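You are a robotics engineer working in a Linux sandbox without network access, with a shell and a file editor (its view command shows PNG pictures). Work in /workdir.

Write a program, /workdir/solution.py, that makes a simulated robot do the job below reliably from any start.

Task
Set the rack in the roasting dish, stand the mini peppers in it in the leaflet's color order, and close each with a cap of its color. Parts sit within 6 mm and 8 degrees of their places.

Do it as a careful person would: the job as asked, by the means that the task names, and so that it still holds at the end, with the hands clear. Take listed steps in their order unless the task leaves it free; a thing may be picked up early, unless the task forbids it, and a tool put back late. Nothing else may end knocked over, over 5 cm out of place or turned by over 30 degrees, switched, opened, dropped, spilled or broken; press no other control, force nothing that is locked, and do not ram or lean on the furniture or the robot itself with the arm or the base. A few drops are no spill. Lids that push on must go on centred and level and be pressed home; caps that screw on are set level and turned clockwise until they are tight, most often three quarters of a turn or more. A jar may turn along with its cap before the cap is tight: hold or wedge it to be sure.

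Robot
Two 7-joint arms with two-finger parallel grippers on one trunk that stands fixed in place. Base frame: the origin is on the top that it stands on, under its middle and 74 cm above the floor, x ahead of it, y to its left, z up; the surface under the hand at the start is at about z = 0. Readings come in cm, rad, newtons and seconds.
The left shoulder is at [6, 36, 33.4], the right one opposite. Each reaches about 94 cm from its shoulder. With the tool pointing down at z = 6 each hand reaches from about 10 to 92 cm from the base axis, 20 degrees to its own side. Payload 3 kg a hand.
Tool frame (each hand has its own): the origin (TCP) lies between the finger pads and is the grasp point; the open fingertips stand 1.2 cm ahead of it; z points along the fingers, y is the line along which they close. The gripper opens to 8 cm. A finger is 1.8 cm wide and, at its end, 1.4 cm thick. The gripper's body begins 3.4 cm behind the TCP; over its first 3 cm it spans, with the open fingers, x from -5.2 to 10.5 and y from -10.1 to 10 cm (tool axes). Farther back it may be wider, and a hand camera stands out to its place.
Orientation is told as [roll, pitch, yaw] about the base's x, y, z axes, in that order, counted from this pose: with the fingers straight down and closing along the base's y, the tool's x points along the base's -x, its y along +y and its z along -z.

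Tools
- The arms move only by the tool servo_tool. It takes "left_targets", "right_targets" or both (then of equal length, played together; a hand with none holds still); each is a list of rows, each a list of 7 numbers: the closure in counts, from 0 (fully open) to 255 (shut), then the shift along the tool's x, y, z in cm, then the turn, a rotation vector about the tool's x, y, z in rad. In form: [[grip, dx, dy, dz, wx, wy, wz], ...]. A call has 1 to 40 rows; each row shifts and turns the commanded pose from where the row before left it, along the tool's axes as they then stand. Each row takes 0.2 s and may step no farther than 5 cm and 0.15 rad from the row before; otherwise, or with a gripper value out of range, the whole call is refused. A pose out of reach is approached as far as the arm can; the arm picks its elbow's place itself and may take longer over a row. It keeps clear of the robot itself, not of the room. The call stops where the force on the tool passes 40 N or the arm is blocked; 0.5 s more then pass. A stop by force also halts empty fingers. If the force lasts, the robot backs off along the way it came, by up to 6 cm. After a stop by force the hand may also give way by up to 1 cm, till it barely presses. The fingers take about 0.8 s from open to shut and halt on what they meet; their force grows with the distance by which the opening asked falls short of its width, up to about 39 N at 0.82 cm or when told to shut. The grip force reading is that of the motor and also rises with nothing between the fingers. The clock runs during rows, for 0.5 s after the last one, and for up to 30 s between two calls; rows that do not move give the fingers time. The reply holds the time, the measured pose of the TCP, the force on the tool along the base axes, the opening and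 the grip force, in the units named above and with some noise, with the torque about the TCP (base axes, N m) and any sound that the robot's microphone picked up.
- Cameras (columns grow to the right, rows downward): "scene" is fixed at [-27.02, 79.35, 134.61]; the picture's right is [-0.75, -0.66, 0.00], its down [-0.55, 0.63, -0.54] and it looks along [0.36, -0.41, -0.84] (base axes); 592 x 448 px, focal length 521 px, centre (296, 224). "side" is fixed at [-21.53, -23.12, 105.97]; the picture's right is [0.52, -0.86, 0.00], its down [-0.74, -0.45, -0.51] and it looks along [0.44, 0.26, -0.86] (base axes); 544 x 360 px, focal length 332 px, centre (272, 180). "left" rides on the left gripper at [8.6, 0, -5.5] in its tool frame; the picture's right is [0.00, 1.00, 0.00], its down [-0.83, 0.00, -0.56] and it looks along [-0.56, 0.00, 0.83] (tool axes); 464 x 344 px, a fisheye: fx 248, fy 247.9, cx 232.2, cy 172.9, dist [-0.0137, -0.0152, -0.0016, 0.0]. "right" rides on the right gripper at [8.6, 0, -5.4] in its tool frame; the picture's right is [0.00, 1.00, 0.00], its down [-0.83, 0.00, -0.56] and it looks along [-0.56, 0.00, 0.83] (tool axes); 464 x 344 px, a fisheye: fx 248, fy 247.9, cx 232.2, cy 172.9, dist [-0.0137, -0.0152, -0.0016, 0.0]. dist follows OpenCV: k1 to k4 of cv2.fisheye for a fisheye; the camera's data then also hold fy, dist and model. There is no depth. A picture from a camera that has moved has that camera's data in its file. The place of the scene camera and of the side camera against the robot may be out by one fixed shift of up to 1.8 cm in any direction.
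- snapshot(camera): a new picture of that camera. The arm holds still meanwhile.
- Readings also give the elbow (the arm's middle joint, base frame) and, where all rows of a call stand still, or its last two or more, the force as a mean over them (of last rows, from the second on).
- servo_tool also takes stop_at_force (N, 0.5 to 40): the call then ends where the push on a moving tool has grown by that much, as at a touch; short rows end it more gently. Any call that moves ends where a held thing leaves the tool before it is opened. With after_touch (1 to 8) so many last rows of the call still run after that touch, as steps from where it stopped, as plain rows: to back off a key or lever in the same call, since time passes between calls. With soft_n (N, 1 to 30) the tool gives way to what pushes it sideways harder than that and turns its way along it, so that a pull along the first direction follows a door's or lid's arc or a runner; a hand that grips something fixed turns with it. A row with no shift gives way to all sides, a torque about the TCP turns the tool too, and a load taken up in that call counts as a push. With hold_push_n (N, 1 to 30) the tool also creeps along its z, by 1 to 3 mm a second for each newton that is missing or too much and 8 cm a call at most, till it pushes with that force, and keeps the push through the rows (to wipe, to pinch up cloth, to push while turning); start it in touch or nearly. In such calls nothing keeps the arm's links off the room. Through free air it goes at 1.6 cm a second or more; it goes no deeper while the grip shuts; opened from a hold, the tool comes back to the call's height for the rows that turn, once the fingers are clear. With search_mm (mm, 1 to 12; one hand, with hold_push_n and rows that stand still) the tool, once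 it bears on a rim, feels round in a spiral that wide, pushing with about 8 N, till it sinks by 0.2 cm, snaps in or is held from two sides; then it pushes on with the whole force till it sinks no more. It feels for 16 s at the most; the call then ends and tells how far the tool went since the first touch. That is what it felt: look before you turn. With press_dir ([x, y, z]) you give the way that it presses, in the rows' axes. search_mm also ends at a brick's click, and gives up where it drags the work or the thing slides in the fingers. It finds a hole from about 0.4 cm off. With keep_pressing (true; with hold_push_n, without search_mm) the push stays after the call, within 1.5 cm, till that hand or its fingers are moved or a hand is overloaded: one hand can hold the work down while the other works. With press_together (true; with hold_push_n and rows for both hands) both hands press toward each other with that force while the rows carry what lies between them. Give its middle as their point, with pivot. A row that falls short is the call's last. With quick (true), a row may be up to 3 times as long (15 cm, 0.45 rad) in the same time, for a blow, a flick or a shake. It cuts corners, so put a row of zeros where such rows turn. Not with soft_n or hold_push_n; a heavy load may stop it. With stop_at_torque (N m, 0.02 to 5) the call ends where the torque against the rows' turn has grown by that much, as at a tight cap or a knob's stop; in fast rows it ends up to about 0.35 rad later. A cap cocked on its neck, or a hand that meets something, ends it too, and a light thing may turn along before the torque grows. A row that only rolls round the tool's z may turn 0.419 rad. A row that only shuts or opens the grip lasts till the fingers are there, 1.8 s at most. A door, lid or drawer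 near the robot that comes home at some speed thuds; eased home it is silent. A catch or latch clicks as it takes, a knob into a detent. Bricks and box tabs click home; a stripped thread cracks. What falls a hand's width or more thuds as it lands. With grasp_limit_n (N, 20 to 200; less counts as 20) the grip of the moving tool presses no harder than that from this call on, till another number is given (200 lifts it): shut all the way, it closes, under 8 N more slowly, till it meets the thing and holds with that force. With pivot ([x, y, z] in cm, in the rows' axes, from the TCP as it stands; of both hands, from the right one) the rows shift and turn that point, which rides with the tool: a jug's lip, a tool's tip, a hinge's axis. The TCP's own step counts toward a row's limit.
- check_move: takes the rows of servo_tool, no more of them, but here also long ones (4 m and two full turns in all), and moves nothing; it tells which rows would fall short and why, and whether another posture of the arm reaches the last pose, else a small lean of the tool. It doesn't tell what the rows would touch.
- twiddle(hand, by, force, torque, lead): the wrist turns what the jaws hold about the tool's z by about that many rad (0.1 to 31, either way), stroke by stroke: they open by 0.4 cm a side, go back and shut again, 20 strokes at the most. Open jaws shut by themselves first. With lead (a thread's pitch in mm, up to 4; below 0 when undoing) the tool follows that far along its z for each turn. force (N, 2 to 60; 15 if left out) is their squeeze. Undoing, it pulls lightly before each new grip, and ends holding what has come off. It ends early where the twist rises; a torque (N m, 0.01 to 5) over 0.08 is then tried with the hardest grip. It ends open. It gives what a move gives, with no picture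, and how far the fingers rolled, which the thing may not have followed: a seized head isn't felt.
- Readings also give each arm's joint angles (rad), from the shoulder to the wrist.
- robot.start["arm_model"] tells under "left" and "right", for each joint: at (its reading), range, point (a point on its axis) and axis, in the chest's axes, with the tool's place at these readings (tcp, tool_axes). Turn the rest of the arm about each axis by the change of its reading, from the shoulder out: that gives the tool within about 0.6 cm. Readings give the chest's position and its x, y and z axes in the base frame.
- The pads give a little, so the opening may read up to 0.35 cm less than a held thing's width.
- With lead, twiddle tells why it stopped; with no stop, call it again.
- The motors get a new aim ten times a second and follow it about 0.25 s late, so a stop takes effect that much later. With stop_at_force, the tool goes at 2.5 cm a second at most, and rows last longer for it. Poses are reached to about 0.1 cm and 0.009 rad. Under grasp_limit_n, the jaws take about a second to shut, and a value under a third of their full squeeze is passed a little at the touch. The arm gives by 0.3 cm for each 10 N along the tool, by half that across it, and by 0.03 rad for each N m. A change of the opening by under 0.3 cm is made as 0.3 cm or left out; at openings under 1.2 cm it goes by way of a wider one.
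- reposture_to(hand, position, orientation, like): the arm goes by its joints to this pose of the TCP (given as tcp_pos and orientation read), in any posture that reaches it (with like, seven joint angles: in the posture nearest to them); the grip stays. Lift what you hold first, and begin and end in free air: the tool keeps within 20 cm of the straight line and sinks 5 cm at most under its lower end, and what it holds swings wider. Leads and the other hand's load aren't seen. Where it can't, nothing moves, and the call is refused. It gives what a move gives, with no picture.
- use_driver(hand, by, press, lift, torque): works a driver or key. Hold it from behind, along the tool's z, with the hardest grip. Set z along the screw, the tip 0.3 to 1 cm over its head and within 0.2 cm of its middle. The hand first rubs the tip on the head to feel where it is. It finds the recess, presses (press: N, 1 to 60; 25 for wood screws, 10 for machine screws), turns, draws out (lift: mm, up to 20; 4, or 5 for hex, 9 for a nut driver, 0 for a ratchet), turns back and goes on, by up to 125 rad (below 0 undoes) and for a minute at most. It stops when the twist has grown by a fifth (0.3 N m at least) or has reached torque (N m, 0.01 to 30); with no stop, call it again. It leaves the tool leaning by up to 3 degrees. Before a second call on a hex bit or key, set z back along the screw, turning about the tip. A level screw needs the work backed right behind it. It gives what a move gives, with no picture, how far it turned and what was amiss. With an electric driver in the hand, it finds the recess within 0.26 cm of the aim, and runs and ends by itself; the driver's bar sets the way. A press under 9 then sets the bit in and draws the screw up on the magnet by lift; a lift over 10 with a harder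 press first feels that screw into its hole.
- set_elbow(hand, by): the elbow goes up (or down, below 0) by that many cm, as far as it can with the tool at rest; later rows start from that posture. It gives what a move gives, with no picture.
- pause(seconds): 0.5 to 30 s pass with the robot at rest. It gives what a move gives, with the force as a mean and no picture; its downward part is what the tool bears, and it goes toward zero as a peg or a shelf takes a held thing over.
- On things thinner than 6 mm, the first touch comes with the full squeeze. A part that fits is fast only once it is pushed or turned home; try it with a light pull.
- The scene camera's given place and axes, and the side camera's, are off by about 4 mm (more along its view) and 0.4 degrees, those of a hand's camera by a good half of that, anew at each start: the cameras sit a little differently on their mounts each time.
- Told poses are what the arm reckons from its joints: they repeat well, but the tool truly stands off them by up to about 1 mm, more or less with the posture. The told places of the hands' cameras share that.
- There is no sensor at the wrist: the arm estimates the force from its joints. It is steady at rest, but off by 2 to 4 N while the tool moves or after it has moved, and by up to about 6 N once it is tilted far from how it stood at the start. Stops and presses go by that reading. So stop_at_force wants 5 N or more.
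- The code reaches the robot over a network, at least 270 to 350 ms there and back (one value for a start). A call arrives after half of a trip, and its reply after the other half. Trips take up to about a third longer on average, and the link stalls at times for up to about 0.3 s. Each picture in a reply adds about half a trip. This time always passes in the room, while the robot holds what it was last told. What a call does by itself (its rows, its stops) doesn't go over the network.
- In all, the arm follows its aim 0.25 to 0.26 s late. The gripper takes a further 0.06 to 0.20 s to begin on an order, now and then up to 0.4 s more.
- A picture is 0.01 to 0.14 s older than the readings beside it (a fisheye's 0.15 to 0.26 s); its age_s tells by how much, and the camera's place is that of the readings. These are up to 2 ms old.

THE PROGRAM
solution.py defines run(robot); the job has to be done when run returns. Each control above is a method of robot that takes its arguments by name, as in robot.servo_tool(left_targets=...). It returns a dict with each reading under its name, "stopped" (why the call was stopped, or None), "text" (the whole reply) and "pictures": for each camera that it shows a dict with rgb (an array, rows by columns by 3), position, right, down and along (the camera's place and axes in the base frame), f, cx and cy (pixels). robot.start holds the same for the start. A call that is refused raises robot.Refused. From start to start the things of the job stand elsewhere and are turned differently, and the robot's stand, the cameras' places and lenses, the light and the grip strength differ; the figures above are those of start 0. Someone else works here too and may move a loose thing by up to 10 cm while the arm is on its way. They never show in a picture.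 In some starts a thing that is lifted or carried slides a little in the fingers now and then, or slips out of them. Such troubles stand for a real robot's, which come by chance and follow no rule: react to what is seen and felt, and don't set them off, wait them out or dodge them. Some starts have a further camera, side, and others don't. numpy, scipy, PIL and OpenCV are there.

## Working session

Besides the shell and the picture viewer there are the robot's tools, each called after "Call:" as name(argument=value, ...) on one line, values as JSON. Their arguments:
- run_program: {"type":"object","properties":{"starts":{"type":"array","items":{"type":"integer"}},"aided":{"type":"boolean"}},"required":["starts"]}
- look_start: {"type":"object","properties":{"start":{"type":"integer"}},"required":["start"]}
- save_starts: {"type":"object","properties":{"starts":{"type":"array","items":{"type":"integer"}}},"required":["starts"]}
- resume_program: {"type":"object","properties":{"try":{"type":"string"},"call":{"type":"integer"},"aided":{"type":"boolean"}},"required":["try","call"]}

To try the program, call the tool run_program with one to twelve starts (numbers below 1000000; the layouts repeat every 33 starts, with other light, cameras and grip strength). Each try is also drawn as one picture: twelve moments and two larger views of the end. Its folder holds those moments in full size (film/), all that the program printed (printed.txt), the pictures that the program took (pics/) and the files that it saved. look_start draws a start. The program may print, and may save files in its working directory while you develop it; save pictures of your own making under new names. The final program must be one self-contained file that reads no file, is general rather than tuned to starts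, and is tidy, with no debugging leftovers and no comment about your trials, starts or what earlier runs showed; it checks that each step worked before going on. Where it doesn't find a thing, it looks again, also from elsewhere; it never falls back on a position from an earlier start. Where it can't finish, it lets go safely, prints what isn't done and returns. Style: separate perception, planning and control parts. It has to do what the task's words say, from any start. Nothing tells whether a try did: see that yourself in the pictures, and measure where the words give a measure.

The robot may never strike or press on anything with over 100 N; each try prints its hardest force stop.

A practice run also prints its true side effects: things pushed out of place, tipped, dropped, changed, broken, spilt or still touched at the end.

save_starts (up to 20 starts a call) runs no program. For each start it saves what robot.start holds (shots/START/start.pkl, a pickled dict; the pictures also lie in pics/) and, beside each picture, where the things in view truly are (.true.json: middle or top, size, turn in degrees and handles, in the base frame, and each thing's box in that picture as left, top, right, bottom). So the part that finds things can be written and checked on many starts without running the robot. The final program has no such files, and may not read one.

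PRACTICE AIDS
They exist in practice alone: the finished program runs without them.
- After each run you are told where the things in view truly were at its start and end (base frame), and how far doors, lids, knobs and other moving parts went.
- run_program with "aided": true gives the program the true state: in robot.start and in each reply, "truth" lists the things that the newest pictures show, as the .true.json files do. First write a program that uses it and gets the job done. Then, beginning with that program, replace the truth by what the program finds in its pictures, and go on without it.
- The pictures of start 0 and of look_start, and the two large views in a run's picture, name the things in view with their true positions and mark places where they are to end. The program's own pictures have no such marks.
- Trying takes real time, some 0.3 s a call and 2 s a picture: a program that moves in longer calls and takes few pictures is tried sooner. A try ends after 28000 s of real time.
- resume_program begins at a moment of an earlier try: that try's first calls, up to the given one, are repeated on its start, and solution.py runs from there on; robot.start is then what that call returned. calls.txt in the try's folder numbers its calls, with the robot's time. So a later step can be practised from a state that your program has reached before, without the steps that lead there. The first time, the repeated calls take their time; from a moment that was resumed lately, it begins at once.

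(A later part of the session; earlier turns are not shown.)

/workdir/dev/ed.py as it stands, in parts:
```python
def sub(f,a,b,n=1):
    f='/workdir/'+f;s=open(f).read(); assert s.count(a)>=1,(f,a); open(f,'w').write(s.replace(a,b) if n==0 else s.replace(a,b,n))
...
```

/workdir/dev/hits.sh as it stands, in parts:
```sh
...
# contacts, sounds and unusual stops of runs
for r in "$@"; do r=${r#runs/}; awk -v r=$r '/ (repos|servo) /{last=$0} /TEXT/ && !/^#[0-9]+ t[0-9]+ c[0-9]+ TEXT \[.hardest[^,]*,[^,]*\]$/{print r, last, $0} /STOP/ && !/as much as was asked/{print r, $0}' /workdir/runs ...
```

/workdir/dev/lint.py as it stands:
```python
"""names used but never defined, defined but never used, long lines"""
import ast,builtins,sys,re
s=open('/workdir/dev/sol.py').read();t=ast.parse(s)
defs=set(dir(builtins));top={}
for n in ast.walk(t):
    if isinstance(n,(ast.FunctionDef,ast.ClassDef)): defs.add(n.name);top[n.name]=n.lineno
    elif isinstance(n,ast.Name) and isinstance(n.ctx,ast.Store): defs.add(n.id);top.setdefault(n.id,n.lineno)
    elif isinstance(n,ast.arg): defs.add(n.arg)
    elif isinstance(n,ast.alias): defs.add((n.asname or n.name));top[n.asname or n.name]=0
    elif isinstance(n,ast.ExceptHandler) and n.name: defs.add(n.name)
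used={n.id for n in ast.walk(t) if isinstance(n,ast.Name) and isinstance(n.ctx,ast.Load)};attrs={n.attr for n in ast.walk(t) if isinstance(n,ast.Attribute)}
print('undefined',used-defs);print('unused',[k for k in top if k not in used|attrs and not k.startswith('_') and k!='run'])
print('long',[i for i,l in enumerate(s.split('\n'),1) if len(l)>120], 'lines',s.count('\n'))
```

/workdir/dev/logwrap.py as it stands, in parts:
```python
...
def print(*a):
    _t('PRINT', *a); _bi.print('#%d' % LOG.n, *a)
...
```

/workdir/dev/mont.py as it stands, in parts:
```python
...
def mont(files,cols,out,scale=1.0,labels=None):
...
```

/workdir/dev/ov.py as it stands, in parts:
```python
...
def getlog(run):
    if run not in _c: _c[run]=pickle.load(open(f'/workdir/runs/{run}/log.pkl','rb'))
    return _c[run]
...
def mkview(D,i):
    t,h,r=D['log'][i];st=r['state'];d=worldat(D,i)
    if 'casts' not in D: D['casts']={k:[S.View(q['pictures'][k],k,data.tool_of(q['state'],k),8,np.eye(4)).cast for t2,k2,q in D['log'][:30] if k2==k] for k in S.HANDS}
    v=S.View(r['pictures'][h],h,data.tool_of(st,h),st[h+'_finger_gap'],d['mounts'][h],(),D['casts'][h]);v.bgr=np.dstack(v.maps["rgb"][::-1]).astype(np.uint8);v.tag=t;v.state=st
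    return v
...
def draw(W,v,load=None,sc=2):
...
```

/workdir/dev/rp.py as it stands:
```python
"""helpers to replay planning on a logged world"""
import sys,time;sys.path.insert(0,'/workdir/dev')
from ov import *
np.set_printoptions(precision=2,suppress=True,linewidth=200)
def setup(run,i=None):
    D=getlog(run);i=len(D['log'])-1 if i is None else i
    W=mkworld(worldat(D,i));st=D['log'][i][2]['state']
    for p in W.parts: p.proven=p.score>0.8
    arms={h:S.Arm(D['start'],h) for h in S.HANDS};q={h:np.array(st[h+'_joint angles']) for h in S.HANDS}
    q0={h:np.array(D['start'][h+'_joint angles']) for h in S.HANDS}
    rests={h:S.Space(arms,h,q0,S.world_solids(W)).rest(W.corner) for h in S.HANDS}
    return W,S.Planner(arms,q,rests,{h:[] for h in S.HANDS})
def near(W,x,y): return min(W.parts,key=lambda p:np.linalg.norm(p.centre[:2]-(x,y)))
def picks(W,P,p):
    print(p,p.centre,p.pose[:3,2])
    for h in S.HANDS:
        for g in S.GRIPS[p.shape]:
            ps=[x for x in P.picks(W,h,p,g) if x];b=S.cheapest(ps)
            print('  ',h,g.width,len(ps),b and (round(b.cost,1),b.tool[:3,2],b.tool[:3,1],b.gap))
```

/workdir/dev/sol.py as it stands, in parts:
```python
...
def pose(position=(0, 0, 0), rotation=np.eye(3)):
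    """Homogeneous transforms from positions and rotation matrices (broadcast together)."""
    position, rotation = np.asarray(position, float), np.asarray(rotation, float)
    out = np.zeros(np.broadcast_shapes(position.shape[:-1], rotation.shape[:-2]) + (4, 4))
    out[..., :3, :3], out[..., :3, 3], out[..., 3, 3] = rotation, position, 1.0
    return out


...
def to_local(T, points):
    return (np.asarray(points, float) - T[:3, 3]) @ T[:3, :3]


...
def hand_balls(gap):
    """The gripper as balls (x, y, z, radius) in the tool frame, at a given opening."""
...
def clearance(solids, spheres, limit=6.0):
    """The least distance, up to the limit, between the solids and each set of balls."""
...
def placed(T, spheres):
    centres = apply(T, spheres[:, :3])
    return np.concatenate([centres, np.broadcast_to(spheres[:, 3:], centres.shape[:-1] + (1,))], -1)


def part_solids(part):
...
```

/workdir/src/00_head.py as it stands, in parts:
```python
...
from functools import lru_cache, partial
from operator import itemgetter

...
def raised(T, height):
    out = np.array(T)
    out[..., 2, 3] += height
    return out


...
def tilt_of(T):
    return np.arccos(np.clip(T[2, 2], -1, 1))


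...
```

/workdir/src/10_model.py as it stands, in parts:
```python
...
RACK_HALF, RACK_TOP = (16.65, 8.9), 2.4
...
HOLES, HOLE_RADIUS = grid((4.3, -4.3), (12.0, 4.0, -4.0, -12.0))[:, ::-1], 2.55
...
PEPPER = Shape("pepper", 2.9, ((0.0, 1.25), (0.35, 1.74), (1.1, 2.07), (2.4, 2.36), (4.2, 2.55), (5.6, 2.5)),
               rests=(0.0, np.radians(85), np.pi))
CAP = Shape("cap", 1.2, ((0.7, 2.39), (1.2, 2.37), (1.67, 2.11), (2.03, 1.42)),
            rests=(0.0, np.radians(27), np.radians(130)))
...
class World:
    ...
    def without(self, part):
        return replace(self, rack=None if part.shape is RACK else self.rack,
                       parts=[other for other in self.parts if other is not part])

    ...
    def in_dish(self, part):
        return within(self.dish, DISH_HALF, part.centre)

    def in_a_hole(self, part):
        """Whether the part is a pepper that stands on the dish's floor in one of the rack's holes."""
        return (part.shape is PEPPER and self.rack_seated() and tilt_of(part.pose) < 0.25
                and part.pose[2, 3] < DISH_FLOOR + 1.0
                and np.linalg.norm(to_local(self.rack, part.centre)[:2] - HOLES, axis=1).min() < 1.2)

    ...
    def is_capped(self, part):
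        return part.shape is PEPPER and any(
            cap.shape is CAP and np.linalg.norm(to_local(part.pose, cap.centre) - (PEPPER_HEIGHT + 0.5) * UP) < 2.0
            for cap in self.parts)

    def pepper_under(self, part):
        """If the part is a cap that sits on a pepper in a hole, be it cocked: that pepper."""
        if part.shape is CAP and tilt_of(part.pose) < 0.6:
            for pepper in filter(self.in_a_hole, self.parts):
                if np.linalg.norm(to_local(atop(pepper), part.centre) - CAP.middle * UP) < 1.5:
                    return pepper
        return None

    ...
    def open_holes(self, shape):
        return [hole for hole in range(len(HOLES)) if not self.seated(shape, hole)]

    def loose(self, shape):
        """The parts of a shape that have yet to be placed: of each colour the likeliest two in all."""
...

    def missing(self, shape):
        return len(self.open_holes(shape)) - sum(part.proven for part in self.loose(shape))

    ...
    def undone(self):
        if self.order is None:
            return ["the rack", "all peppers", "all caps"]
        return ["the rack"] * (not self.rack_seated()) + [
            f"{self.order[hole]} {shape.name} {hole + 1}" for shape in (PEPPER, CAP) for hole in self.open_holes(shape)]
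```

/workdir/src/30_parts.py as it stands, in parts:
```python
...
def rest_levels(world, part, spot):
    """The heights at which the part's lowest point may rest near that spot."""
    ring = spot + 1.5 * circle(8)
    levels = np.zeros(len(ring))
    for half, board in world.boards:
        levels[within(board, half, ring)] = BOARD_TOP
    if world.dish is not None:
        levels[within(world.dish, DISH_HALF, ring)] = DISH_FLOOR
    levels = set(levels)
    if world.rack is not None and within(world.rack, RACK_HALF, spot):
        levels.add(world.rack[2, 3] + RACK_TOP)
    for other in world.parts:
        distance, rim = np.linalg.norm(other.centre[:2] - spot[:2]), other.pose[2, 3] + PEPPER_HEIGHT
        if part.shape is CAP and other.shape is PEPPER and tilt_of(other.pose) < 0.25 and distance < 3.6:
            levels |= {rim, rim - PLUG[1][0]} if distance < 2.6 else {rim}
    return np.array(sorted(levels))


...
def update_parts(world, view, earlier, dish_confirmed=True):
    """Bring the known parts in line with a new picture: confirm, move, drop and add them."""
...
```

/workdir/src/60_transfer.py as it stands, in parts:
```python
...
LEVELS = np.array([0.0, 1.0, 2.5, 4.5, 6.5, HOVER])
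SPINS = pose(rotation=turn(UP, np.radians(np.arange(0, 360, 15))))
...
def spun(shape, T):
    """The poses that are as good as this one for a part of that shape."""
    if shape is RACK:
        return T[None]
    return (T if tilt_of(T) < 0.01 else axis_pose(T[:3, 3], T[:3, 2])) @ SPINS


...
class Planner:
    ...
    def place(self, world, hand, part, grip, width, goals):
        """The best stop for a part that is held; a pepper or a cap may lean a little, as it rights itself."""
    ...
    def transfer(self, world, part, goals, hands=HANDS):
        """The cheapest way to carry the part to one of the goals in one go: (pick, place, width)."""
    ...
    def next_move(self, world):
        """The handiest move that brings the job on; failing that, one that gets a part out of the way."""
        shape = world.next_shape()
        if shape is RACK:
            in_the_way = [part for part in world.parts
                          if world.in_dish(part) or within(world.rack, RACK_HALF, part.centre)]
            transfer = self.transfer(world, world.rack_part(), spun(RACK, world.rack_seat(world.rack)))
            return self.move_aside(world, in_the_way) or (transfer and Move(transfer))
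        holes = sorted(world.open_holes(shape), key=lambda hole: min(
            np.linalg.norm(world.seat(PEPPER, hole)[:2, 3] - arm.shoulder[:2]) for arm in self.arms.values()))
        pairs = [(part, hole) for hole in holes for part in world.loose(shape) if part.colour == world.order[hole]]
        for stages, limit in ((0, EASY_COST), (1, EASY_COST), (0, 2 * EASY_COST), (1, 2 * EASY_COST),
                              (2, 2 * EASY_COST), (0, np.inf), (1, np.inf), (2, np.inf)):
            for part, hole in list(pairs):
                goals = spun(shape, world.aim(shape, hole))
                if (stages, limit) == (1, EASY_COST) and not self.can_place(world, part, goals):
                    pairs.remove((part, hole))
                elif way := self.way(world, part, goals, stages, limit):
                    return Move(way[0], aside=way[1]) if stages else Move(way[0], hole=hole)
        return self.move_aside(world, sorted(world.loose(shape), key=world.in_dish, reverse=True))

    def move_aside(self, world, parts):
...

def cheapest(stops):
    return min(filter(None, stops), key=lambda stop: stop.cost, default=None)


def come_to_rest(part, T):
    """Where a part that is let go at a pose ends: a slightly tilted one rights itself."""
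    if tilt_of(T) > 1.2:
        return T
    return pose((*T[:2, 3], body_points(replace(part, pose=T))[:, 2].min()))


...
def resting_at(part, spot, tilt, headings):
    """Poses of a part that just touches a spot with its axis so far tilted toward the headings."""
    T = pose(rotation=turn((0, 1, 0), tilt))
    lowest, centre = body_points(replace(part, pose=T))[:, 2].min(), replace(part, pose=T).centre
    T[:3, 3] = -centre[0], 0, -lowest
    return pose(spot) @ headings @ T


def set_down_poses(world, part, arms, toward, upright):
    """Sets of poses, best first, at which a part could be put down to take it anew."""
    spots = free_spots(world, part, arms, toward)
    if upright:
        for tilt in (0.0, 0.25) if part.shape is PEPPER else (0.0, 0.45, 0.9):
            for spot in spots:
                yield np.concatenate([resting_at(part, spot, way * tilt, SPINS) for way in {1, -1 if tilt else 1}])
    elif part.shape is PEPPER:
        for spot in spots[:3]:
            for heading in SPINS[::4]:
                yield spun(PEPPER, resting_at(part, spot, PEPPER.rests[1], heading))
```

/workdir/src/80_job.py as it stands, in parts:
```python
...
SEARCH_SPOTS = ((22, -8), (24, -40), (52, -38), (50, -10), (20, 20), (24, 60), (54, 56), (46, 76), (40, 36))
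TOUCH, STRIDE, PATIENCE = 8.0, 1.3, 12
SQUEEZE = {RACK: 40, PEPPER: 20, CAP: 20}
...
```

Call:
run_program(starts=[266,274,275,276,277,278,279,280], aided=true)

```text
start 266: the program ran to its end; ended at 931 s after 434 calls; force stops 0; side effects: none; picture: runs/035_start266/film.png
truly, at the start (base frame, cm): cream roasting dish middle [31.3, 24.8, 1.7], turned -89.0 degrees; steel pepper rack middle [28.4, 65.9, 2.5], turned -90.0 degrees; red mini pepper middle [15.9, -18.1, 2.8], turned -175.0 degrees; red pepper cap middle [53.8, 59.4, 2.9], turned -87.0 degrees; yellow mini pepper middle [34.4, -1.9, 3.8], turned -97.0 degrees; yellow pepper cap middle [46.3, 51.3, 2.9], turned -47.0 degrees; green mini pepper middle [31.7, -32.2, 3.8], turned -70.0 degrees; green pepper cap middle [48.9, 75.8, 2.9], turned -85.0 degrees; orange mini pepper middle [24.4, -16.3, 3.8], turned 10.0 degrees; orange pepper cap middle [56.9, 70.0, 2.9], turned -90.0 degrees; orange mini pepper middle [34.0, -13.8, 3.8], turned 9.0 degrees; orange pepper cap middle [54.2, 51.7, 2.9], turned 73.0 degrees; green mini pepper middle [23.1, -5.0, 3.8], turned 20.0 degrees; green pepper cap middle [45.9, 59.1, 2.9], turned 113.0 degrees; yellow mini pepper middle [22.6, -40.8, 2.3], turned 175.0 degrees; yellow pepper cap middle [58.7, 78.1, 2.3], turned 62.0 degrees
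truly, at the end (base frame, cm): cream roasting dish middle [31.3, 24.8, 1.7], turned -89.0 degrees; steel pepper rack middle [31.1, 24.7, 2.9], turned -89.0 degrees; red mini pepper middle [35.2, 36.9, 3.2], turned -152.0 degrees; red pepper cap middle [27.1, 12.8, 7.3], turned -139.0 degrees; yellow mini pepper middle [27.0, 20.8, 3.2], turned -123.0 degrees; yellow pepper cap middle [35.1, 28.8, 7.3], turned 17.0 degrees; green mini pepper middle [35.3, 20.9, 3.2], turned -62.0 degrees; green pepper cap middle [26.8, 28.8, 7.3], turned -142.0 degrees; orange mini pepper middle [35.4, 13.0, 3.2], turned -24.0 degrees; orange pepper cap middle [26.5, 36.8, 7.3], turned 176.0 degrees; orange mini pepper middle [26.7, 36.8, 3.2], turned 115.0 degrees; orange pepper cap middle [35.4, 13.0, 7.3], turned -58.0 degrees; green mini pepper middle [26.9, 28.8, 3.2], turned -29.0 degrees; green pepper cap middle [35.2, 20.9, 7.3], turned 15.0 degrees; yellow mini pepper middle [35.1, 28.7, 3.2], turned 171.0 degrees; yellow pepper cap middle [26.9, 20.7, 7.3], turned -92.0 degrees
#141 DROP green pepper [ 6.4  0.6 13.3]
#144 Trying again: the green pepper slipped out of the fingers.
#294 DROP yellow cap [-0.3  1.4 16.4]
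#297 Trying again: the yellow cap slipped out of the fingers.
#365 Trying again: the green cap could not be set down there.
#434 The job is done.
cpu 106 pics 103 t 931.1 MB 333

start 274: the simulator could not run this start; take another

start 275: the program ran to its end; ended at 793 s after 383 calls; force stops 1, the hardest at 40 N; side effects: none; picture: runs/035_start275/film.png
truly, at the start (base frame, cm): cream roasting dish middle [31.9, 19.1, 1.7], turned -95.0 degrees; steel pepper rack middle [27.5, 60.1, 2.5], turned -88.0 degrees; red mini pepper middle [23.7, -16.3, 3.8], turned -12.0 degrees; red pepper cap middle [52.9, 54.7, 2.9], turned -163.0 degrees; yellow mini pepper middle [35.2, -7.3, 3.8], turned -117.0 degrees; yellow pepper cap middle [44.0, 46.9, 2.9], turned -50.0 degrees; green mini pepper middle [45.1, -38.4, 2.3], turned 94.0 degrees; green pepper cap middle [46.8, 70.7, 2.9], turned -50.0 degrees; orange mini pepper middle [24.7, -26.5, 3.8], turned -15.0 degrees; orange pepper cap middle [54.6, 65.0, 2.9], turned 11.0 degrees; orange mini pepper middle [33.3, -18.5, 3.8], turned 10.0 degrees; orange pepper cap middle [52.0, 45.1, 2.9], turned 162.0 degrees; green mini pepper middle [20.1, -7.7, 3.8], turned 109.0 degrees; green pepper cap middle [44.0, 54.6, 2.9], turned 110.0 degrees; yellow mini pepper middle [20.0, -41.7, 2.8], turned -148.0 degrees; yellow pepper cap middle [57.8, 76.1, 2.1], turned 77.0 degrees
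truly, at the end (base frame, cm): cream roasting dish middle [31.9, 19.1, 1.7], turned -95.0 degrees; steel pepper rack middle [31.7, 19.2, 2.9], turned -95.0 degrees; red mini pepper middle [37.0, 30.8, 3.2], turned 32.0 degrees; red pepper cap middle [26.7, 7.4, 7.3], turned -151.0 degrees; yellow mini pepper middle [36.4, 22.8, 3.2], turned 70.0 degrees; yellow pepper cap middle [36.4, 22.7, 7.3], turned -72.0 degrees; green mini pepper middle [35.8, 14.8, 3.2], turned 115.0 degrees; green pepper cap middle [35.9, 14.8, 7.3], turned 137.0 degrees; orange mini pepper middle [28.4, 31.5, 3.2], turned -66.0 degrees; orange pepper cap middle [35.2, 6.7, 7.3], turned 6.0 degrees; orange mini pepper middle [35.1, 6.6, 3.2], turned 40.0 degrees; orange pepper cap middle [28.5, 31.4, 7.3], turned 70.0 degrees; green mini pepper middle [27.7, 23.6, 3.2], turned 166.0 degrees; green pepper cap middle [27.9, 23.6, 7.3], turned -21.0 degrees; yellow mini pepper middle [27.1, 15.3, 3.2], turned -162.0 degrees; yellow pepper cap middle [27.2, 15.1, 7.3], turned 137.0 degrees
#126 DROP yellow pepper [-4.5  3.9 13.3]
#129 Trying again: the yellow pepper slipped out of the fingers.
#238 DROP green cap [-0.4 -2.8 16.6]
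#241 Trying again: the green cap slipped out of the fingers.
#383 The job is done.
cpu 91 pics 85 t 793.1 MB 325

start 276: the program ran to its end; ended at 944 s after 449 calls; force stops 0; side effects: none; picture: runs/035_start276/film.png
truly, at the start (base frame, cm): cream roasting dish middle [31.4, 15.9, 1.7], turned -89.0 degrees; steel pepper rack middle [27.5, 56.1, 2.5], turned -84.0 degrees; red mini pepper middle [17.3, -8.1, 2.8], turned -91.0 degrees; red pepper cap middle [52.9, 53.5, 2.9], turned -91.0 degrees; yellow mini pepper middle [28.4, -8.8, 3.8], turned 6.0 degrees; yellow pepper cap middle [44.8, 46.0, 2.9], turned -51.0 degrees; green mini pepper middle [35.0, -46.1, 2.3], turned -174.0 degrees; green pepper cap middle [45.4, 69.3, 2.9], turned -11.0 degrees; orange mini pepper middle [24.7, -26.5, 3.8], turned -15.0 degrees; orange pepper cap middle [55.4, 62.6, 2.9], turned -92.0 degrees; orange mini pepper middle [37.0, -18.3, 3.8], turned 10.0 degrees; orange pepper cap middle [52.7, 45.8, 2.9], turned 69.0 degrees; green mini pepper middle [16.1, -22.2, 2.8], turned -62.0 degrees; green pepper cap middle [45.0, 53.7, 2.9], turned 109.0 degrees; yellow mini pepper middle [21.4, -36.6, 3.8], turned 21.0 degrees; yellow pepper cap middle [55.9, 75.2, 2.1], turned -56.0 degrees
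truly, at the end (base frame, cm): cream roasting dish middle [31.8, 15.9, 1.7], turned -88.0 degrees; steel pepper rack middle [31.9, 15.7, 2.9], turned -89.0 degrees; red mini pepper middle [28.0, 3.6, 3.2], turned -25.0 degrees; red pepper cap middle [27.8, 3.6, 7.3], turned 173.0 degrees; yellow mini pepper middle [36.0, 19.9, 3.2], turned 98.0 degrees; yellow pepper cap middle [27.3, 11.8, 7.3], turned -99.0 degrees; green mini pepper middle [36.3, 11.8, 3.2], turned -3.0 degrees; green pepper cap middle [36.2, 11.9, 7.3], turned -93.0 degrees; orange mini pepper middle [27.2, 27.7, 3.2], turned -92.0 degrees; orange pepper cap middle [27.2, 27.6, 7.3], turned 138.0 degrees; orange mini pepper middle [36.2, 3.8, 3.2], turned 86.0 degrees; orange pepper cap middle [36.3, 3.9, 7.3], turned 45.0 degrees; green mini pepper middle [27.5, 19.8, 3.2], turned -145.0 degrees; green pepper cap middle [27.4, 19.7, 7.3], turned 16.0 degrees; yellow mini pepper middle [27.5, 11.9, 3.2], turned -66.0 degrees; yellow pepper cap middle [36.0, 19.8, 7.3], turned -140.0 degrees
#96 DROP red pepper [-13.7   7.5  13.1]
#99 Trying again: the red pepper slipped out of the fingers.
#256 Trying again: the fingers closed to 0.0 cm on the yellow cap.
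#316 DROP red cap [11.2 -7.6 15.5]
#319 Trying again: the red cap slipped out of the fingers.
#332 Trying again: the red cap could not be set down there.
#338 Trying again: the red cap slipped out of the fingers.
#415 Trying again: the yellow cap could not be set down there.
#449 The job is done.
cpu 99 pics 99 t 943.8 MB 329

start 277: the program ran to its end; ended at 988 s after 468 calls; force stops 0; side effects: none; picture: runs/035_start277/film.png
truly, at the start (base frame, cm): cream roasting dish middle [27.3, 24.8, 1.7], turned -89.0 degrees; steel pepper rack middle [22.7, 64.0, 2.5], turned -87.0 degrees; red mini pepper middle [15.9, -2.3, 3.8], turned 20.0 degrees; red pepper cap middle [46.9, 59.6, 2.9], turned -90.0 degrees; yellow mini pepper middle [24.0, -3.9, 3.8], turned 164.0 degrees; yellow pepper cap middle [38.2, 50.7, 2.9], turned 123.0 degrees; green mini pepper middle [39.5, -34.9, 2.3], turned -96.0 degrees; green pepper cap middle [38.1, 81.4, 2.1], turned 122.0 degrees; orange mini pepper middle [20.1, -21.5, 3.8], turned -15.0 degrees; orange pepper cap middle [46.9, 69.2, 2.9], turned 21.0 degrees; orange mini pepper middle [40.7, -11.1, 2.3], turned -91.0 degrees; orange pepper cap middle [52.6, 50.8, 2.3], turned -23.0 degrees; green mini pepper middle [11.0, -15.6, 2.8], turned -159.0 degrees; green pepper cap middle [39.0, 59.6, 2.9], turned 110.0 degrees; yellow mini pepper middle [20.1, -29.5, 3.8], turned 60.0 degrees; yellow pepper cap middle [52.6, 79.1, 2.3], turned -76.0 degrees
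truly, at the end (base frame, cm): cream roasting dish middle [27.3, 24.8, 1.7], turned -89.0 degrees; steel pepper rack middle [27.3, 24.8, 2.9], turned -90.0 degrees; red mini pepper middle [31.2, 36.8, 3.2], turned 91.0 degrees; red pepper cap middle [23.0, 12.7, 7.3], turned -169.0 degrees; yellow mini pepper middle [22.9, 20.8, 3.2], turned 130.0 degrees; yellow pepper cap middle [26.4, 33.8, 4.2], turned 20.0 degrees; green mini pepper middle [31.5, 20.6, 3.2], turned 52.0 degrees; green pepper cap middle [22.7, 28.7, 7.3], turned 176.0 degrees; orange mini pepper middle [22.7, 36.7, 3.2], turned -137.0 degrees; orange pepper cap middle [22.7, 36.5, 7.3], turned -24.0 degrees; orange mini pepper middle [31.7, 12.7, 3.2], turned 118.0 degrees; orange pepper cap middle [31.6, 12.8, 7.3], turned -114.0 degrees; green mini pepper middle [22.8, 28.8, 3.2], turned 88.0 degrees; green pepper cap middle [31.5, 20.8, 7.3], turned 25.0 degrees; yellow mini pepper middle [31.5, 28.8, 3.2], turned -7.0 degrees; yellow pepper cap middle [22.8, 20.8, 7.3], turned 70.0 degrees
#44 Trying again: the steel rack slipped out of the fingers.
#105 Trying again: the yellow pepper slipped out of the fingers.
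#191 DROP green pepper [ 4.8  3.8 13.1]
#194 Trying again: the green pepper slipped out of the fingers.
#204 Trying again: the orange pepper can't be taken as it lies.
#313 DROP yellow cap [-6.9  4.3 16.5]
#316 Trying again: the yellow cap slipped out of the fingers.
#370 Trying again: the orange cap slipped out of the fingers.
#413 Trying again: no cap can be brought to its place.
#468 Not in place: yellow cap 3.
cpu 116 pics 106 t 988.3 MB 332

start 278: the program ran to its end; ended at 955 s after 467 calls; force stops 0; side effects: none; picture: runs/035_start278/film.png
truly, at the start (base frame, cm): cream roasting dish middle [32.8, 18.1, 1.7], turned -90.0 degrees; steel pepper rack middle [27.4, 61.2, 2.5], turned -92.0 degrees; red mini pepper middle [21.9, -17.6, 3.8], turned 92.0 degrees; red pepper cap middle [51.9, 54.6, 2.9], turned -90.0 degrees; yellow mini pepper middle [29.8, -10.5, 3.8], turned -176.0 degrees; yellow pepper cap middle [44.0, 46.9, 2.9], turned -50.0 degrees; green mini pepper middle [44.3, -34.8, 2.3], turned -92.0 degrees; green pepper cap middle [44.0, 70.2, 2.9], turned -10.0 degrees; orange mini pepper middle [17.8, -24.6, 2.8], turned 178.0 degrees; orange pepper cap middle [51.9, 62.4, 2.9], turned 30.0 degrees; orange mini pepper middle [33.3, -18.5, 3.8], turned 10.0 degrees; orange pepper cap middle [57.6, 45.6, 2.3], turned -20.0 degrees; green mini pepper middle [14.8, -13.7, 2.8], turned 94.0 degrees; green pepper cap middle [44.0, 54.6, 2.9], turned 110.0 degrees; yellow mini pepper middle [27.5, -36.4, 3.8], turned -169.0 degrees; yellow pepper cap middle [54.8, 76.3, 2.1], turned 75.0 degrees
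truly, at the end (base frame, cm): cream roasting dish middle [32.8, 18.1, 1.7], turned -90.0 degrees; steel pepper rack middle [32.8, 18.1, 2.9], turned -90.0 degrees; red mini pepper middle [36.9, 30.3, 3.2], turned 82.0 degrees; red pepper cap middle [28.5, 6.4, 7.3], turned 176.0 degrees; yellow mini pepper middle [28.3, 14.0, 3.2], turned -142.0 degrees; yellow pepper cap middle [32.4, 8.2, 4.2], turned 172.0 degrees; green mini pepper middle [28.4, 22.3, 3.2], turned 15.0 degrees; green pepper cap middle [37.0, 14.5, 7.3], turned -104.0 degrees; orange mini pepper middle [37.1, 6.1, 3.2], turned -8.0 degrees; orange pepper cap middle [28.5, 30.4, 7.3], turned -109.0 degrees; orange mini pepper middle [28.6, 30.2, 3.2], turned -16.0 degrees; orange pepper cap middle [37.2, 6.2, 7.3], turned 158.0 degrees; green mini pepper middle [37.1, 14.4, 3.2], turned -1.0 degrees; green pepper cap middle [28.4, 22.4, 7.3], turned 61.0 degrees; yellow mini pepper middle [37.2, 22.4, 3.2], turned 173.0 degrees; yellow pepper cap middle [28.3, 14.1, 7.3], turned -23.0 degrees
#179 DROP orange pepper [15.1  6.1 13.3]
#182 Trying again: the orange pepper slipped out of the fingers.
#244 DROP yellow cap [ 6.2 -2.8 16.3]
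#247 Trying again: the yellow cap slipped out of the fingers.
#438 Trying again: no cap can be brought to its place.
#467 Not in place: yellow cap 3.
cpu 124 pics 126 t 954.5 MB 361

start 279: the program ran to its end; ended at 766 s after 363 calls; force stops 0; side effects: none; picture: runs/035_start279/film.png
truly, at the start (base frame, cm): cream roasting dish middle [32.5, 18.9, 1.7], turned -87.0 degrees; steel pepper rack middle [27.2, 62.4, 2.5], turned -89.0 degrees; red mini pepper middle [24.7, -18.5, 3.8], turned -90.0 degrees; red pepper cap middle [56.5, 50.8, 2.9], turned 0.0 degrees; yellow mini pepper middle [35.7, -10.0, 3.8], turned -12.0 degrees; yellow pepper cap middle [46.2, 46.5, 2.9], turned -50.0 degrees; green mini pepper middle [43.0, -34.5, 2.3], turned -87.0 degrees; green pepper cap middle [44.9, 73.8, 2.9], turned -167.0 degrees; orange mini pepper middle [23.2, -10.0, 3.8], turned 89.0 degrees; orange pepper cap middle [58.0, 61.4, 2.9], turned 113.0 degrees; orange mini pepper middle [36.8, -17.9, 3.8], turned 58.0 degrees; orange pepper cap middle [54.7, 44.0, 2.9], turned 93.0 degrees; green mini pepper middle [15.6, -11.1, 2.8], turned 80.0 degrees; green pepper cap middle [46.2, 54.3, 2.9], turned 110.0 degrees; yellow mini pepper middle [23.4, -34.9, 3.8], turned 52.0 degrees; yellow pepper cap middle [57.4, 72.3, 2.9], turned -91.0 degrees
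truly, at the end (base frame, cm): cream roasting dish middle [32.5, 18.9, 1.7], turned -87.0 degrees; steel pepper rack middle [32.6, 18.9, 2.9], turned -87.0 degrees; red mini pepper middle [36.0, 31.1, 3.2], turned -70.0 degrees; red pepper cap middle [28.7, 6.7, 7.3], turned -88.0 degrees; yellow mini pepper middle [36.6, 23.1, 3.2], turned -41.0 degrees; yellow pepper cap middle [28.5, 14.4, 7.3], turned -165.0 degrees; green mini pepper middle [27.8, 22.8, 3.2], turned 19.0 degrees; green pepper cap middle [27.8, 22.7, 7.3], turned 57.0 degrees; orange mini pepper middle [37.3, 7.1, 3.2], turned 80.0 degrees; orange pepper cap middle [27.5, 30.8, 7.3], turned -21.0 degrees; orange mini pepper middle [27.5, 30.7, 3.2], turned 63.0 degrees; orange pepper cap middle [37.3, 7.3, 7.3], turned 33.0 degrees; green mini pepper middle [36.8, 15.1, 3.2], turned 66.0 degrees; green pepper cap middle [36.8, 15.1, 7.3], turned 22.0 degrees; yellow mini pepper middle [28.6, 14.5, 3.2], turned 51.0 degrees; yellow pepper cap middle [36.7, 23.2, 7.3], turned -46.0 degrees
#142 DROP red pepper [ 9.2 -0.8 13.3]
#145 Trying again: the red pepper slipped out of the fingers.
#214 Trying again: the green cap is not where it was.
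#276 DROP yellow cap [-6.   4.8 16.4]
#279 Trying again: the yellow cap slipped out of the fingers.
#363 The job is done.
cpu 86 pics 80 t 766.0 MB 313

start 280: the program ran to its end; ended at 843 s after 397 calls; force stops 0; side effects: none; picture: runs/035_start280/film.png
truly, at the start (base frame, cm): cream roasting dish middle [26.9, 24.4, 1.7], turned -87.0 degrees; steel pepper rack middle [23.1, 63.6, 2.5], turned -92.0 degrees; red mini pepper middle [10.2, -3.9, 2.8], turned 137.0 degrees; red pepper cap middle [50.2, 60.3, 2.9], turned -4.0 degrees; yellow mini pepper middle [29.3, -1.2, 3.8], turned -14.0 degrees; yellow pepper cap middle [41.0, 52.9, 2.9], turned -48.0 degrees; green mini pepper middle [29.4, -32.4, 3.8], turned 69.0 degrees; green pepper cap middle [40.3, 76.2, 2.9], turned -8.0 degrees; orange mini pepper middle [9.9, -18.5, 2.8], turned -81.0 degrees; orange pepper cap middle [51.1, 69.0, 2.9], turned -100.0 degrees; orange mini pepper middle [33.4, -9.8, 3.8], turned 87.0 degrees; orange pepper cap middle [48.9, 53.2, 2.9], turned 72.0 degrees; green mini pepper middle [20.2, -4.7, 3.8], turned 36.0 degrees; green pepper cap middle [40.8, 60.7, 2.9], turned 112.0 degrees; yellow mini pepper middle [20.5, -28.7, 3.8], turned 61.0 degrees; yellow pepper cap middle [49.8, 79.2, 2.9], turned -132.0 degrees
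truly, at the end (base frame, cm): cream roasting dish middle [26.9, 24.4, 1.7], turned -87.0 degrees; steel pepper rack middle [26.9, 24.4, 2.9], turned -88.0 degrees; red mini pepper middle [23.0, 12.2, 3.2], turned 170.0 degrees; red pepper cap middle [23.2, 12.2, 7.3], turned -104.0 degrees; yellow mini pepper middle [22.7, 20.1, 3.2], turned -161.0 degrees; yellow pepper cap middle [22.8, 20.1, 7.3], turned -127.0 degrees; green mini pepper middle [22.6, 28.2, 3.2], turned 23.0 degrees; green pepper cap middle [22.5, 28.1, 7.3], turned -138.0 degrees; orange mini pepper middle [31.6, 12.7, 3.2], turned -156.0 degrees; orange pepper cap middle [22.0, 36.0, 7.3], turned 172.0 degrees; orange mini pepper middle [22.0, 36.0, 3.2], turned 109.0 degrees; orange pepper cap middle [31.7, 12.7, 7.3], turned 7.0 degrees; green mini pepper middle [31.4, 20.4, 3.2], turned 5.0 degrees; green pepper cap middle [31.5, 20.4, 7.3], turned 1.0 degrees; yellow mini pepper middle [31.1, 28.6, 3.2], turned 62.0 degrees; yellow pepper cap middle [35.2, 23.3, 4.2], turned -124.0 degrees
#95 DROP yellow pepper [ 1.9 -2.9 13.2]
#98 Trying again: the yellow pepper slipped out of the fingers.
#307 DROP yellow cap [-2.5  6.8 16.5]
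#310 Trying again: the yellow cap slipped out of the fingers.
#382 Trying again: no cap can be brought to its place.
#397 Not in place: yellow cap 3.
cpu 122 pics 95 t 842.9 MB 319
```

```bash
cd /workdir; grep -n -B7 -A5 "passed its limit\|was blocked" runs/035_start275/trace.txt | sed -E 's/ t[0-9]+ c[0-9]+ +/ /' | cut -c1-230; sed -n 1,60p src/40_arm.py; cd dev; export OMP_NUM_THREADS=1; cat > q.py <<'EOF'
from rp import *
ims=[]
for run,xy in (('035_start277',(26.4,33.8)),('035_start278',(32.4,8.2)),('035_start280',(35.2,23.3))):
    W,P=setup(run);p=near(W,*xy);print(run,p.score,S.to_local(W.dish,p.centre),W.dish[:3,:3].T@p.pose[:3,2]);picks(W,P,p)
    D=getlog(run);print([t for t in D['log'][-1][2]['truth'] if 'cap' in t['name'] and t['centre'][2]<6]);ims.append(draw(W,mkview(D,len(D['log'])-2)))
mont(ims,3,'/workdir/view/a.png',0.5,['277','278','280'])
EOF
python3 q.py
```

```text
64-#44 plan_place -> left tcp[31.9, 19.1, 4.9] z[-0.14, 0.09, -0.99] cost1.7
65-#45 repos left [31.84, 19.04, 13.81] gap 1.73 F [-0.3, -0.4, -2.3]   
66-#46 take_in -> pic16 9P 8C dish[32.0, 19.19, -94.67] LOAD steel rack c[31.94, 19.21, 11.38] tilt0 s0.86 v0 UNPROVEN intool[-0.79, 0.21, 4.76]
67-#47 repos right [32.04, -1.32, 27.35] gap 8.0 F [1.6, -1.2, 1.2]   
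68-#48 take_in -> pic17 9P 8C dish[32.0, 19.19, -94.67] LOAD steel rack c[31.95, 19.25, 11.38] tilt0 s0.86 v0 UNPROVEN intool[-0.79, 0.21, 4.76]
69-#48 plan_place -> left tcp[31.9, 19.0, 5.2] z[-0.14, 0.08, -0.99] cost0.3
70-#49 servo left [31.91, 19.03, 12.21] gap 1.73 F [-0.5, -0.6, -3.0]   
71:#50 servo left [31.76, 19.04, 5.3] gap 1.73 F [0.0, 0.4, -2.5] {'stop_at_force': 8.0}  STOP stopped in row 18 (left hand): the force on the tool passed its limit at 40 N (the readings are from after the stop); the commanded pos
72-#50 release steel rack c[31.87, 19.2, 2.87] tilt0 s0.86 v0 UNPROVEN
73-#51 servo left [31.77, 19.04, 5.3] gap 2.94 F [-0.1, 0.3, 0.7]   
74-#52 servo left [31.78, 19.05, 14.25] gap 2.94 F [-0.6, -0.6, -1.0]   
75-#53 take_in -> pic18 9P 8C dish[32.06, 19.2, -94.7] rack[31.82, 19.18, 0.4, -94.76]
76-#53 next_move -> orange pepper hole 7 cost 4.8
# ----------------------------------------------------------------------------------------------
# Planning: the arms and the room as solids
# ----------------------------------------------------------------------------------------------

def balls(points, radius):
    points = np.atleast_2d(np.asarray(points, float))
    return np.c_[points, np.full(len(points), radius)]


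def hand_balls(gap):
    """The gripper as balls (x, y, z, radius) in the tool frame, at a given opening."""
    finger = np.vstack([balls(grid((-0.6, 0.0, 0.6), (0.35, 1.15), (0.9, 0.0)), 0.4),
                        balls(grid((-0.5, 0.5), (1.45,), (-1.0,)), 0.55),
                        balls(grid((-0.5, 0.5), (1.95,), (-1.9, -2.9)), 0.7)]) + (0, gap / 2, 0, 0)
    return np.vstack([
        finger, finger * (1, -1, 1, 1),
        balls(grid((-0.9, 0.9), np.linspace(-9.2, 9.2, 13), (-4.6,)), 1.2),
        balls(grid((0.0,), np.linspace(-7.8, 7.8, 7), (-6.6, -9.0)), 2.9),
        balls(grid((-4.6, -3.4), (-1.1, 0.0, 1.1), (-4.7, -6.3, -7.8)), 0.75),
        balls(grid((9.2,), (-1.0, 0.0, 1.0), (-5.3,)), 0.75),
        balls(grid((9.3,), (-0.6, 0.6), (-6.5,)), 1.9),
        balls([(6.6, 0, -8.0), (4.6, 0, -9.0)], 1.1),
        balls([(0, 5.0, -14.0), (0, 7.6, -13.7), (0, -8.5, -12.0)], 2.4),
        balls([(0, 0, -14.0)], 5.0)])


class Arm:
    """Kinematics of one arm, for arrays of postures."""

    def __init__(self, start, hand):
        model = start["arm_model"][hand]
        chest = pose(start["chest position"], np.array(start["chest axes"], float).T)
        self.limits = np.array(model["range"], float)
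        self.points = apply(chest, model["point"])
        self.axes = unit(np.array(model["axis"], float) @ chest[:3, :3].T)
        self.tool = chest @ pose(model["tcp"], np.array(model["tool_axes"], float).T)
        self.tool, self.points, self.axes = self.forward(-np.array(model["at"], float))
        self.shoulder = self.points[0]
        self.bumps = []     # its link balls at each moment when it met something unforeseen

    def forward(self, q):
        """The tool's pose, and each joint's point and axis."""
        q = np.asarray(q, float)
        T, points, axes = pose(np.zeros(q.shape[:-1] + (3,))), [], []
        for joint, (point, axis) in enumerate(zip(self.points, self.axes)):
            points.append(T[..., :3, :3] @ point + T[..., :3, 3])
            axes.append(T[..., :3, :3] @ axis)
            R = turn(axis, q[..., joint])
            T = T @ pose(point - R @ point, R)
        return T @ self.tool, np.stack(points, -2), np.stack(axes, -2)

    def link_balls(self, q):
        """The arm's links from the shoulder to the wrist as balls, and the tool's pose."""
        tool, points, axes = self.forward(q)
        shoulder, top, elbow, wrist, flange = (points[..., j, :] for j in (0, 2, 3, 4, 6))
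        mirror = np.sign(self.axes[4, 2])
        across, bend, fore, side = (mirror * axes[..., j, :] for j in (1, 3, 4, 5))
        along = tool[..., :3, 2]
        spots = [(shoulder + 6.5 * across, 6.4), (shoulder - 6.5 * across, 6.4),
                 (0.58 * shoulder + 0.42 * top, 6.2), (0.28 * shoulder + 0.72 * top, 6.2),
035_start277 0.9513984911617351 [-8.43 -0.93  4.78] [-0.81  0.19 -0.56]
yellow cap [26.1  33.2   4.78] [ 0.18  0.81 -0.56]
   left 4.6 0 None
   right 4.6 0 None
[{'name': 'yellow pepper cap', 'centre': [26.4, 33.8, 4.2], 'size': [4.9, 4.9, 3.9], 'yaw': 20.0, 'tilt': 129, 'foot_top_z': [0.3, 8.1]}]
035_start278 0.8867777879225293 [10.28  0.19  3.  ] [ 0.62 -0.37 -0.69]
yellow cap [32.96  8.08  3.  ] [-0.37 -0.62 -0.69]
   left 4.6 0 None
   right 4.6 0 None
[{'name': 'yellow pepper cap', 'centre': [32.4, 8.2, 4.2], 'size': [4.9, 4.9, 3.9], 'yaw': 172.0, 'tilt': 129, 'foot_top_z': [0.3, 8.1]}]
035_start280 0.8587471659525022 [1.74 7.37 2.97] [ 0.72  0.12 -0.68]
yellow cap [34.47 22.91  2.97] [ 0.15 -0.72 -0.68]
   left 4.6 0 None
   right 4.6 0 None
[{'name': 'yellow pepper cap', 'centre': [35.2, 23.3, 4.2], 'size': [4.9, 4.9, 3.9], 'yaw': -124.0, 'tilt': 129, 'foot_top_z': [0.3, 8.1]}]
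```

View /workdir/view/a.png

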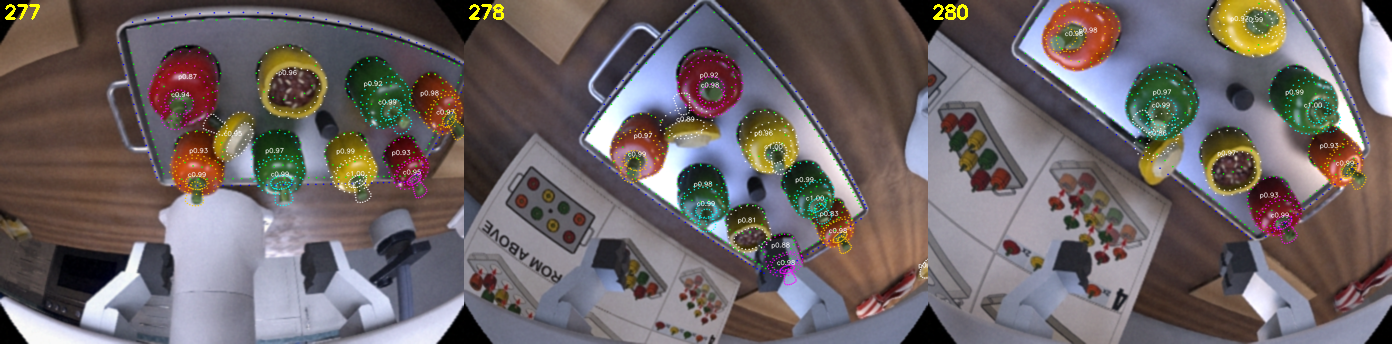

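```bash
cd /workdir/dev && cp -r ../src /tmp/src_before_stray && cat > x.py <<'EOF'
from ed import *
sub('src/10_model.py','''    def missing(self, shape):''','''    def strays(self):
        """The parts that have fallen into the dish, but neither into a hole nor onto a pepper."""
        return [part for shape in (PEPPER, CAP) for part in self.loose(shape)
                if part.proven and self.in_dish(part) and not (self.in_a_hole(part) or self.pepper_under(part))]

    def missing(self, shape):''')
sub('src/30_parts.py','''        levels.add(world.rack[2, 3] + RACK_TOP)
''','''        if part.shape is CAP and np.linalg.norm(to_local(world.rack, spot)[:2] - HOLES, axis=1).min() > 1.5:
            levels = set()
        levels.add(world.rack[2, 3] + RACK_TOP)
''')
sub('src/60_transfer.py','''        holes = sorted(world.open_holes(shape), key''','''        for stray in world.strays():
            if move := self.move_aside(world, [stray]) or self.make_way_to(world, stray):
                return move
        holes = sorted(world.open_holes(shape), key''')
sub('src/60_transfer.py','''

def cheapest(stops):''','''
    def make_way_to(self, world, stray):
        """A move that takes away what most bars the hand from a part in the dish, if that is of any use."""
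        alone = replace(stray)
        move = self.move_aside(replace(world, parts=[alone, *filterfalse(world.in_dish, world.parts)]), [alone])
        if move is None:
            return None
        pick = move.transfer.pick
        path = np.stack([placed(raised(pick.tool, level), hand_balls(pick.gap)) for level in LEVELS])
        room = {part: clearance(part_solids(part), path).min() for part in world.without(stray).parts
                if world.in_dish(part) and not world.is_capped(part)}
        return self.move_aside(world, [part for part in sorted(room, key=room.get) if room[part] < 1.0])


def cheapest(stops):''')
sub('src/00_head.py','''from operator import''','''from itertools import filterfalse
from operator import''')
sub('src/60_transfer.py','''    elif part.shape is PEPPER:
        for spot in spots[:3]:
            for heading in SPINS[::4]:
                yield spun(PEPPER, resting_at(part, spot, PEPPER.rests[1], heading))
''','''    else:
        tilt = PEPPER.rests[1] if part.shape is PEPPER else CAP.rests[2]
        for spot in spots[:3]:
            for heading in SPINS[::4]:
                yield spun(part.shape, resting_at(part, spot, tilt, heading))
''')
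sub('src/80_job.py','8.0, 1.3, 12','8.0, 1.3, 20')
EOF
python3 x.py; cd ..; python3 dev/build.py logwrap drop; python3 dev/lint.py; cd dev; cat > q.py <<'EOF'
from rp import *
from dataclasses import replace
from multiprocessing import Pool
def one(a):
    run,xy=a;out=[]
    W,P=setup(run);p=near(W,*xy);D=getlog(run);n=len(D['log'])
    W.parts.remove(p);rec=[]
    for i in range(n-4,n):
        v=mkview(D,i);S.update_parts(W,v,rec);rec=rec[-3:]+[v]
    p=near(W,*xy);out.append('%s %s %s tilt %.0f s%.2f %s'%(run,p,p.centre,np.degrees(S.tilt_of(p.pose)),p.score,p.proven))
    for k in range(20):
        if not W.undone(): break
        t=time.process_time();P.known_picks={};m=P.next_move(W)
        if m is None: out.append('  none %.0fs'%(time.process_time()-t));break
        q=m.transfer.part;c=q.centre;q.pose=S.come_to_rest(q,m.transfer.place.part_pose) if m.aside is not None else m.transfer.place.part_pose
        out.append('  %s %s -> %s tilt %.0f hole %s cost %.1f %.0fs'%(q,c,q.centre,np.degrees(S.tilt_of(q.pose)),m.hole,m.transfer.cost,time.process_time()-t))
    return '\n'.join(out+[str(W.undone())])
with Pool(2) as p:
    for r in p.imap(one,(('035_start277',(26.4,33.8)),('035_start278',(32.4,8.2)),('035_start280',(35.2,23.3)),('034_start267',(32.8,18.6)))): print(r)
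EOF
OMP_NUM_THREADS=1 python3 q.py
```

```text
undefined set()
unused []
long [] lines 2604
Still running in the background as job /tmp/bash_jobs.1000/c1a2d6645aa6 (pid 22572).
```

```bash
cat /tmp/bash_jobs.1000/c1a2d6645aa6/stdout; ps aux | grep q.py | head; free -m
```

```text
undefined set()
unused []
long [] lines 2604
agent    22751  0.0  0.0   4320  2680 ?        S    06:56   0:00 grep q.py
               total        used        free      shared  buff/cache   available
Mem:            3984        1024        2907          13         299        2959
Swap:              0           0           0
```

```bash
kill -- -$(cat /tmp/bash_jobs.1000/c1a2d6645aa6/pid); cd /workdir/dev; cat > stray.py <<'EOF'
from rp import *
import signal
from multiprocessing import Pool
def one(a):
    run,xy=a;out=[]
    W,P=setup(run);p=near(W,*xy);D=getlog(run);n=len(D['log'])
    W.parts.remove(p);rec=[]
    for i in range(n-4,n):
        v=mkview(D,i);S.update_parts(W,v,rec);rec=rec[-3:]+[v]
    p=near(W,*xy);out.append('%s %s %s tilt %.0f s%.2f %s'%(run,p,p.centre,np.degrees(S.tilt_of(p.pose)),p.score,p.proven))
    def stop(*a): raise TimeoutError
    signal.signal(signal.SIGALRM,stop);signal.alarm(120)
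    try:
      for k in range(20):
        if not W.undone(): break
        t=time.process_time();P.known_picks={};m=P.next_move(W)
        if m is None: out.append('  none %.0fs'%(time.process_time()-t));break
        q=m.transfer.part;c=q.centre;q.pose=S.come_to_rest(q,m.transfer.place.part_pose) if m.aside is not None else m.transfer.place.part_pose
        out.append('  %s %s -> %s tilt %.0f hole %s cost %.1f %.0fs'%(q,c,q.centre,np.degrees(S.tilt_of(q.pose)),m.hole,m.transfer.cost,time.process_time()-t))
    except TimeoutError: out.append('TIMEOUT')
    signal.alarm(0)
    return '\n'.join(out+[str(W.undone())])
with Pool(2) as p:
    for r in p.imap(one,(('035_start277',(26.4,33.8)),('035_start278',(32.4,8.2)),('035_start280',(35.2,23.3)),('034_start267',(32.8,18.6)))): print(r)
EOF
OMP_NUM_THREADS=1 timeout 400 python3 stray.py
```

```text
035_start277 yellow cap [26.1  33.2   4.78] tilt 124 s0.95 True
  orange cap [22.67 36.48  6.5 ] -> [38.  56.   2.2] tilt 0 hole None cost 8.5 1s
  orange pepper [22.64 36.7   3.3 ] -> [24.  64.   2.9] tilt 0 hole None cost 10.6 3s
  yellow pepper [31.46 28.81  3.31] -> [30.  -8.   3.9] tilt 0 hole None cost 6.4 2s
  yellow cap [26.1  33.2   4.78] -> [55.76 58.91  1.2 ] tilt 0 hole None cost 21.8 0s
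  yellow pepper [30.  -8.   3.9] -> [31.33 28.8   3.3 ] tilt 0 hole 2 cost 4.9 5s
TIMEOUT
['orange pepper 8', 'yellow cap 3', 'orange cap 8']
035_start278 yellow cap [32.78  8.78  4.8 ] tilt 127 s0.77 True
  orange cap [37.13  6.31  6.5 ] -> [ 34.  -16.    2.2] tilt 0 hole None cost 3.5 2s
  red cap [28.47  6.48  6.5 ] -> [ 50.  -18.    1.2] tilt 0 hole None cost 3.7 2s
  orange pepper [36.99  6.2   3.3 ] -> [ 44.  -32.    2.9] tilt 0 hole None cost 3.7 2s
  red pepper [28.41  6.49  3.3 ] -> [ 24.  -10.    3.9] tilt 0 hole None cost 3.4 2s
  yellow cap [32.78  8.78  4.8 ] -> [44.47 50.81  2.2 ] tilt 0 hole None cost 9.2 0s
  red pepper [ 24.  -10.    3.9] -> [28.53  6.32  3.3 ] tilt 0 hole 4 cost 3.3 3s
  orange pepper [ 44.  -32.    2.9] -> [37.13  6.33  3.3 ] tilt 0 hole 0 cost 3.6 2s
  yellow cap [44.47 50.81  2.2 ] -> [37.08 22.41  6.5 ] tilt 0 hole 2 cost 3.5 1s
  red cap [ 50.  -18.    1.2] -> [28.5   6.34  6.5 ] tilt 0 hole 4 cost 4.0 1s
  orange cap [ 34.  -16.    2.2] -> [37.1   6.34  6.5 ] tilt 0 hole 0 cost 3.8 1s
[]
035_start280 yellow cap [34.95 23.82  5.08] tilt 127 s0.91 False
  none 1s
['yellow cap 3']
034_start267 green pepper [33.8  18.91  3.07] tilt 90 s0.87 False
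  none 0s
['green cap 2']
```

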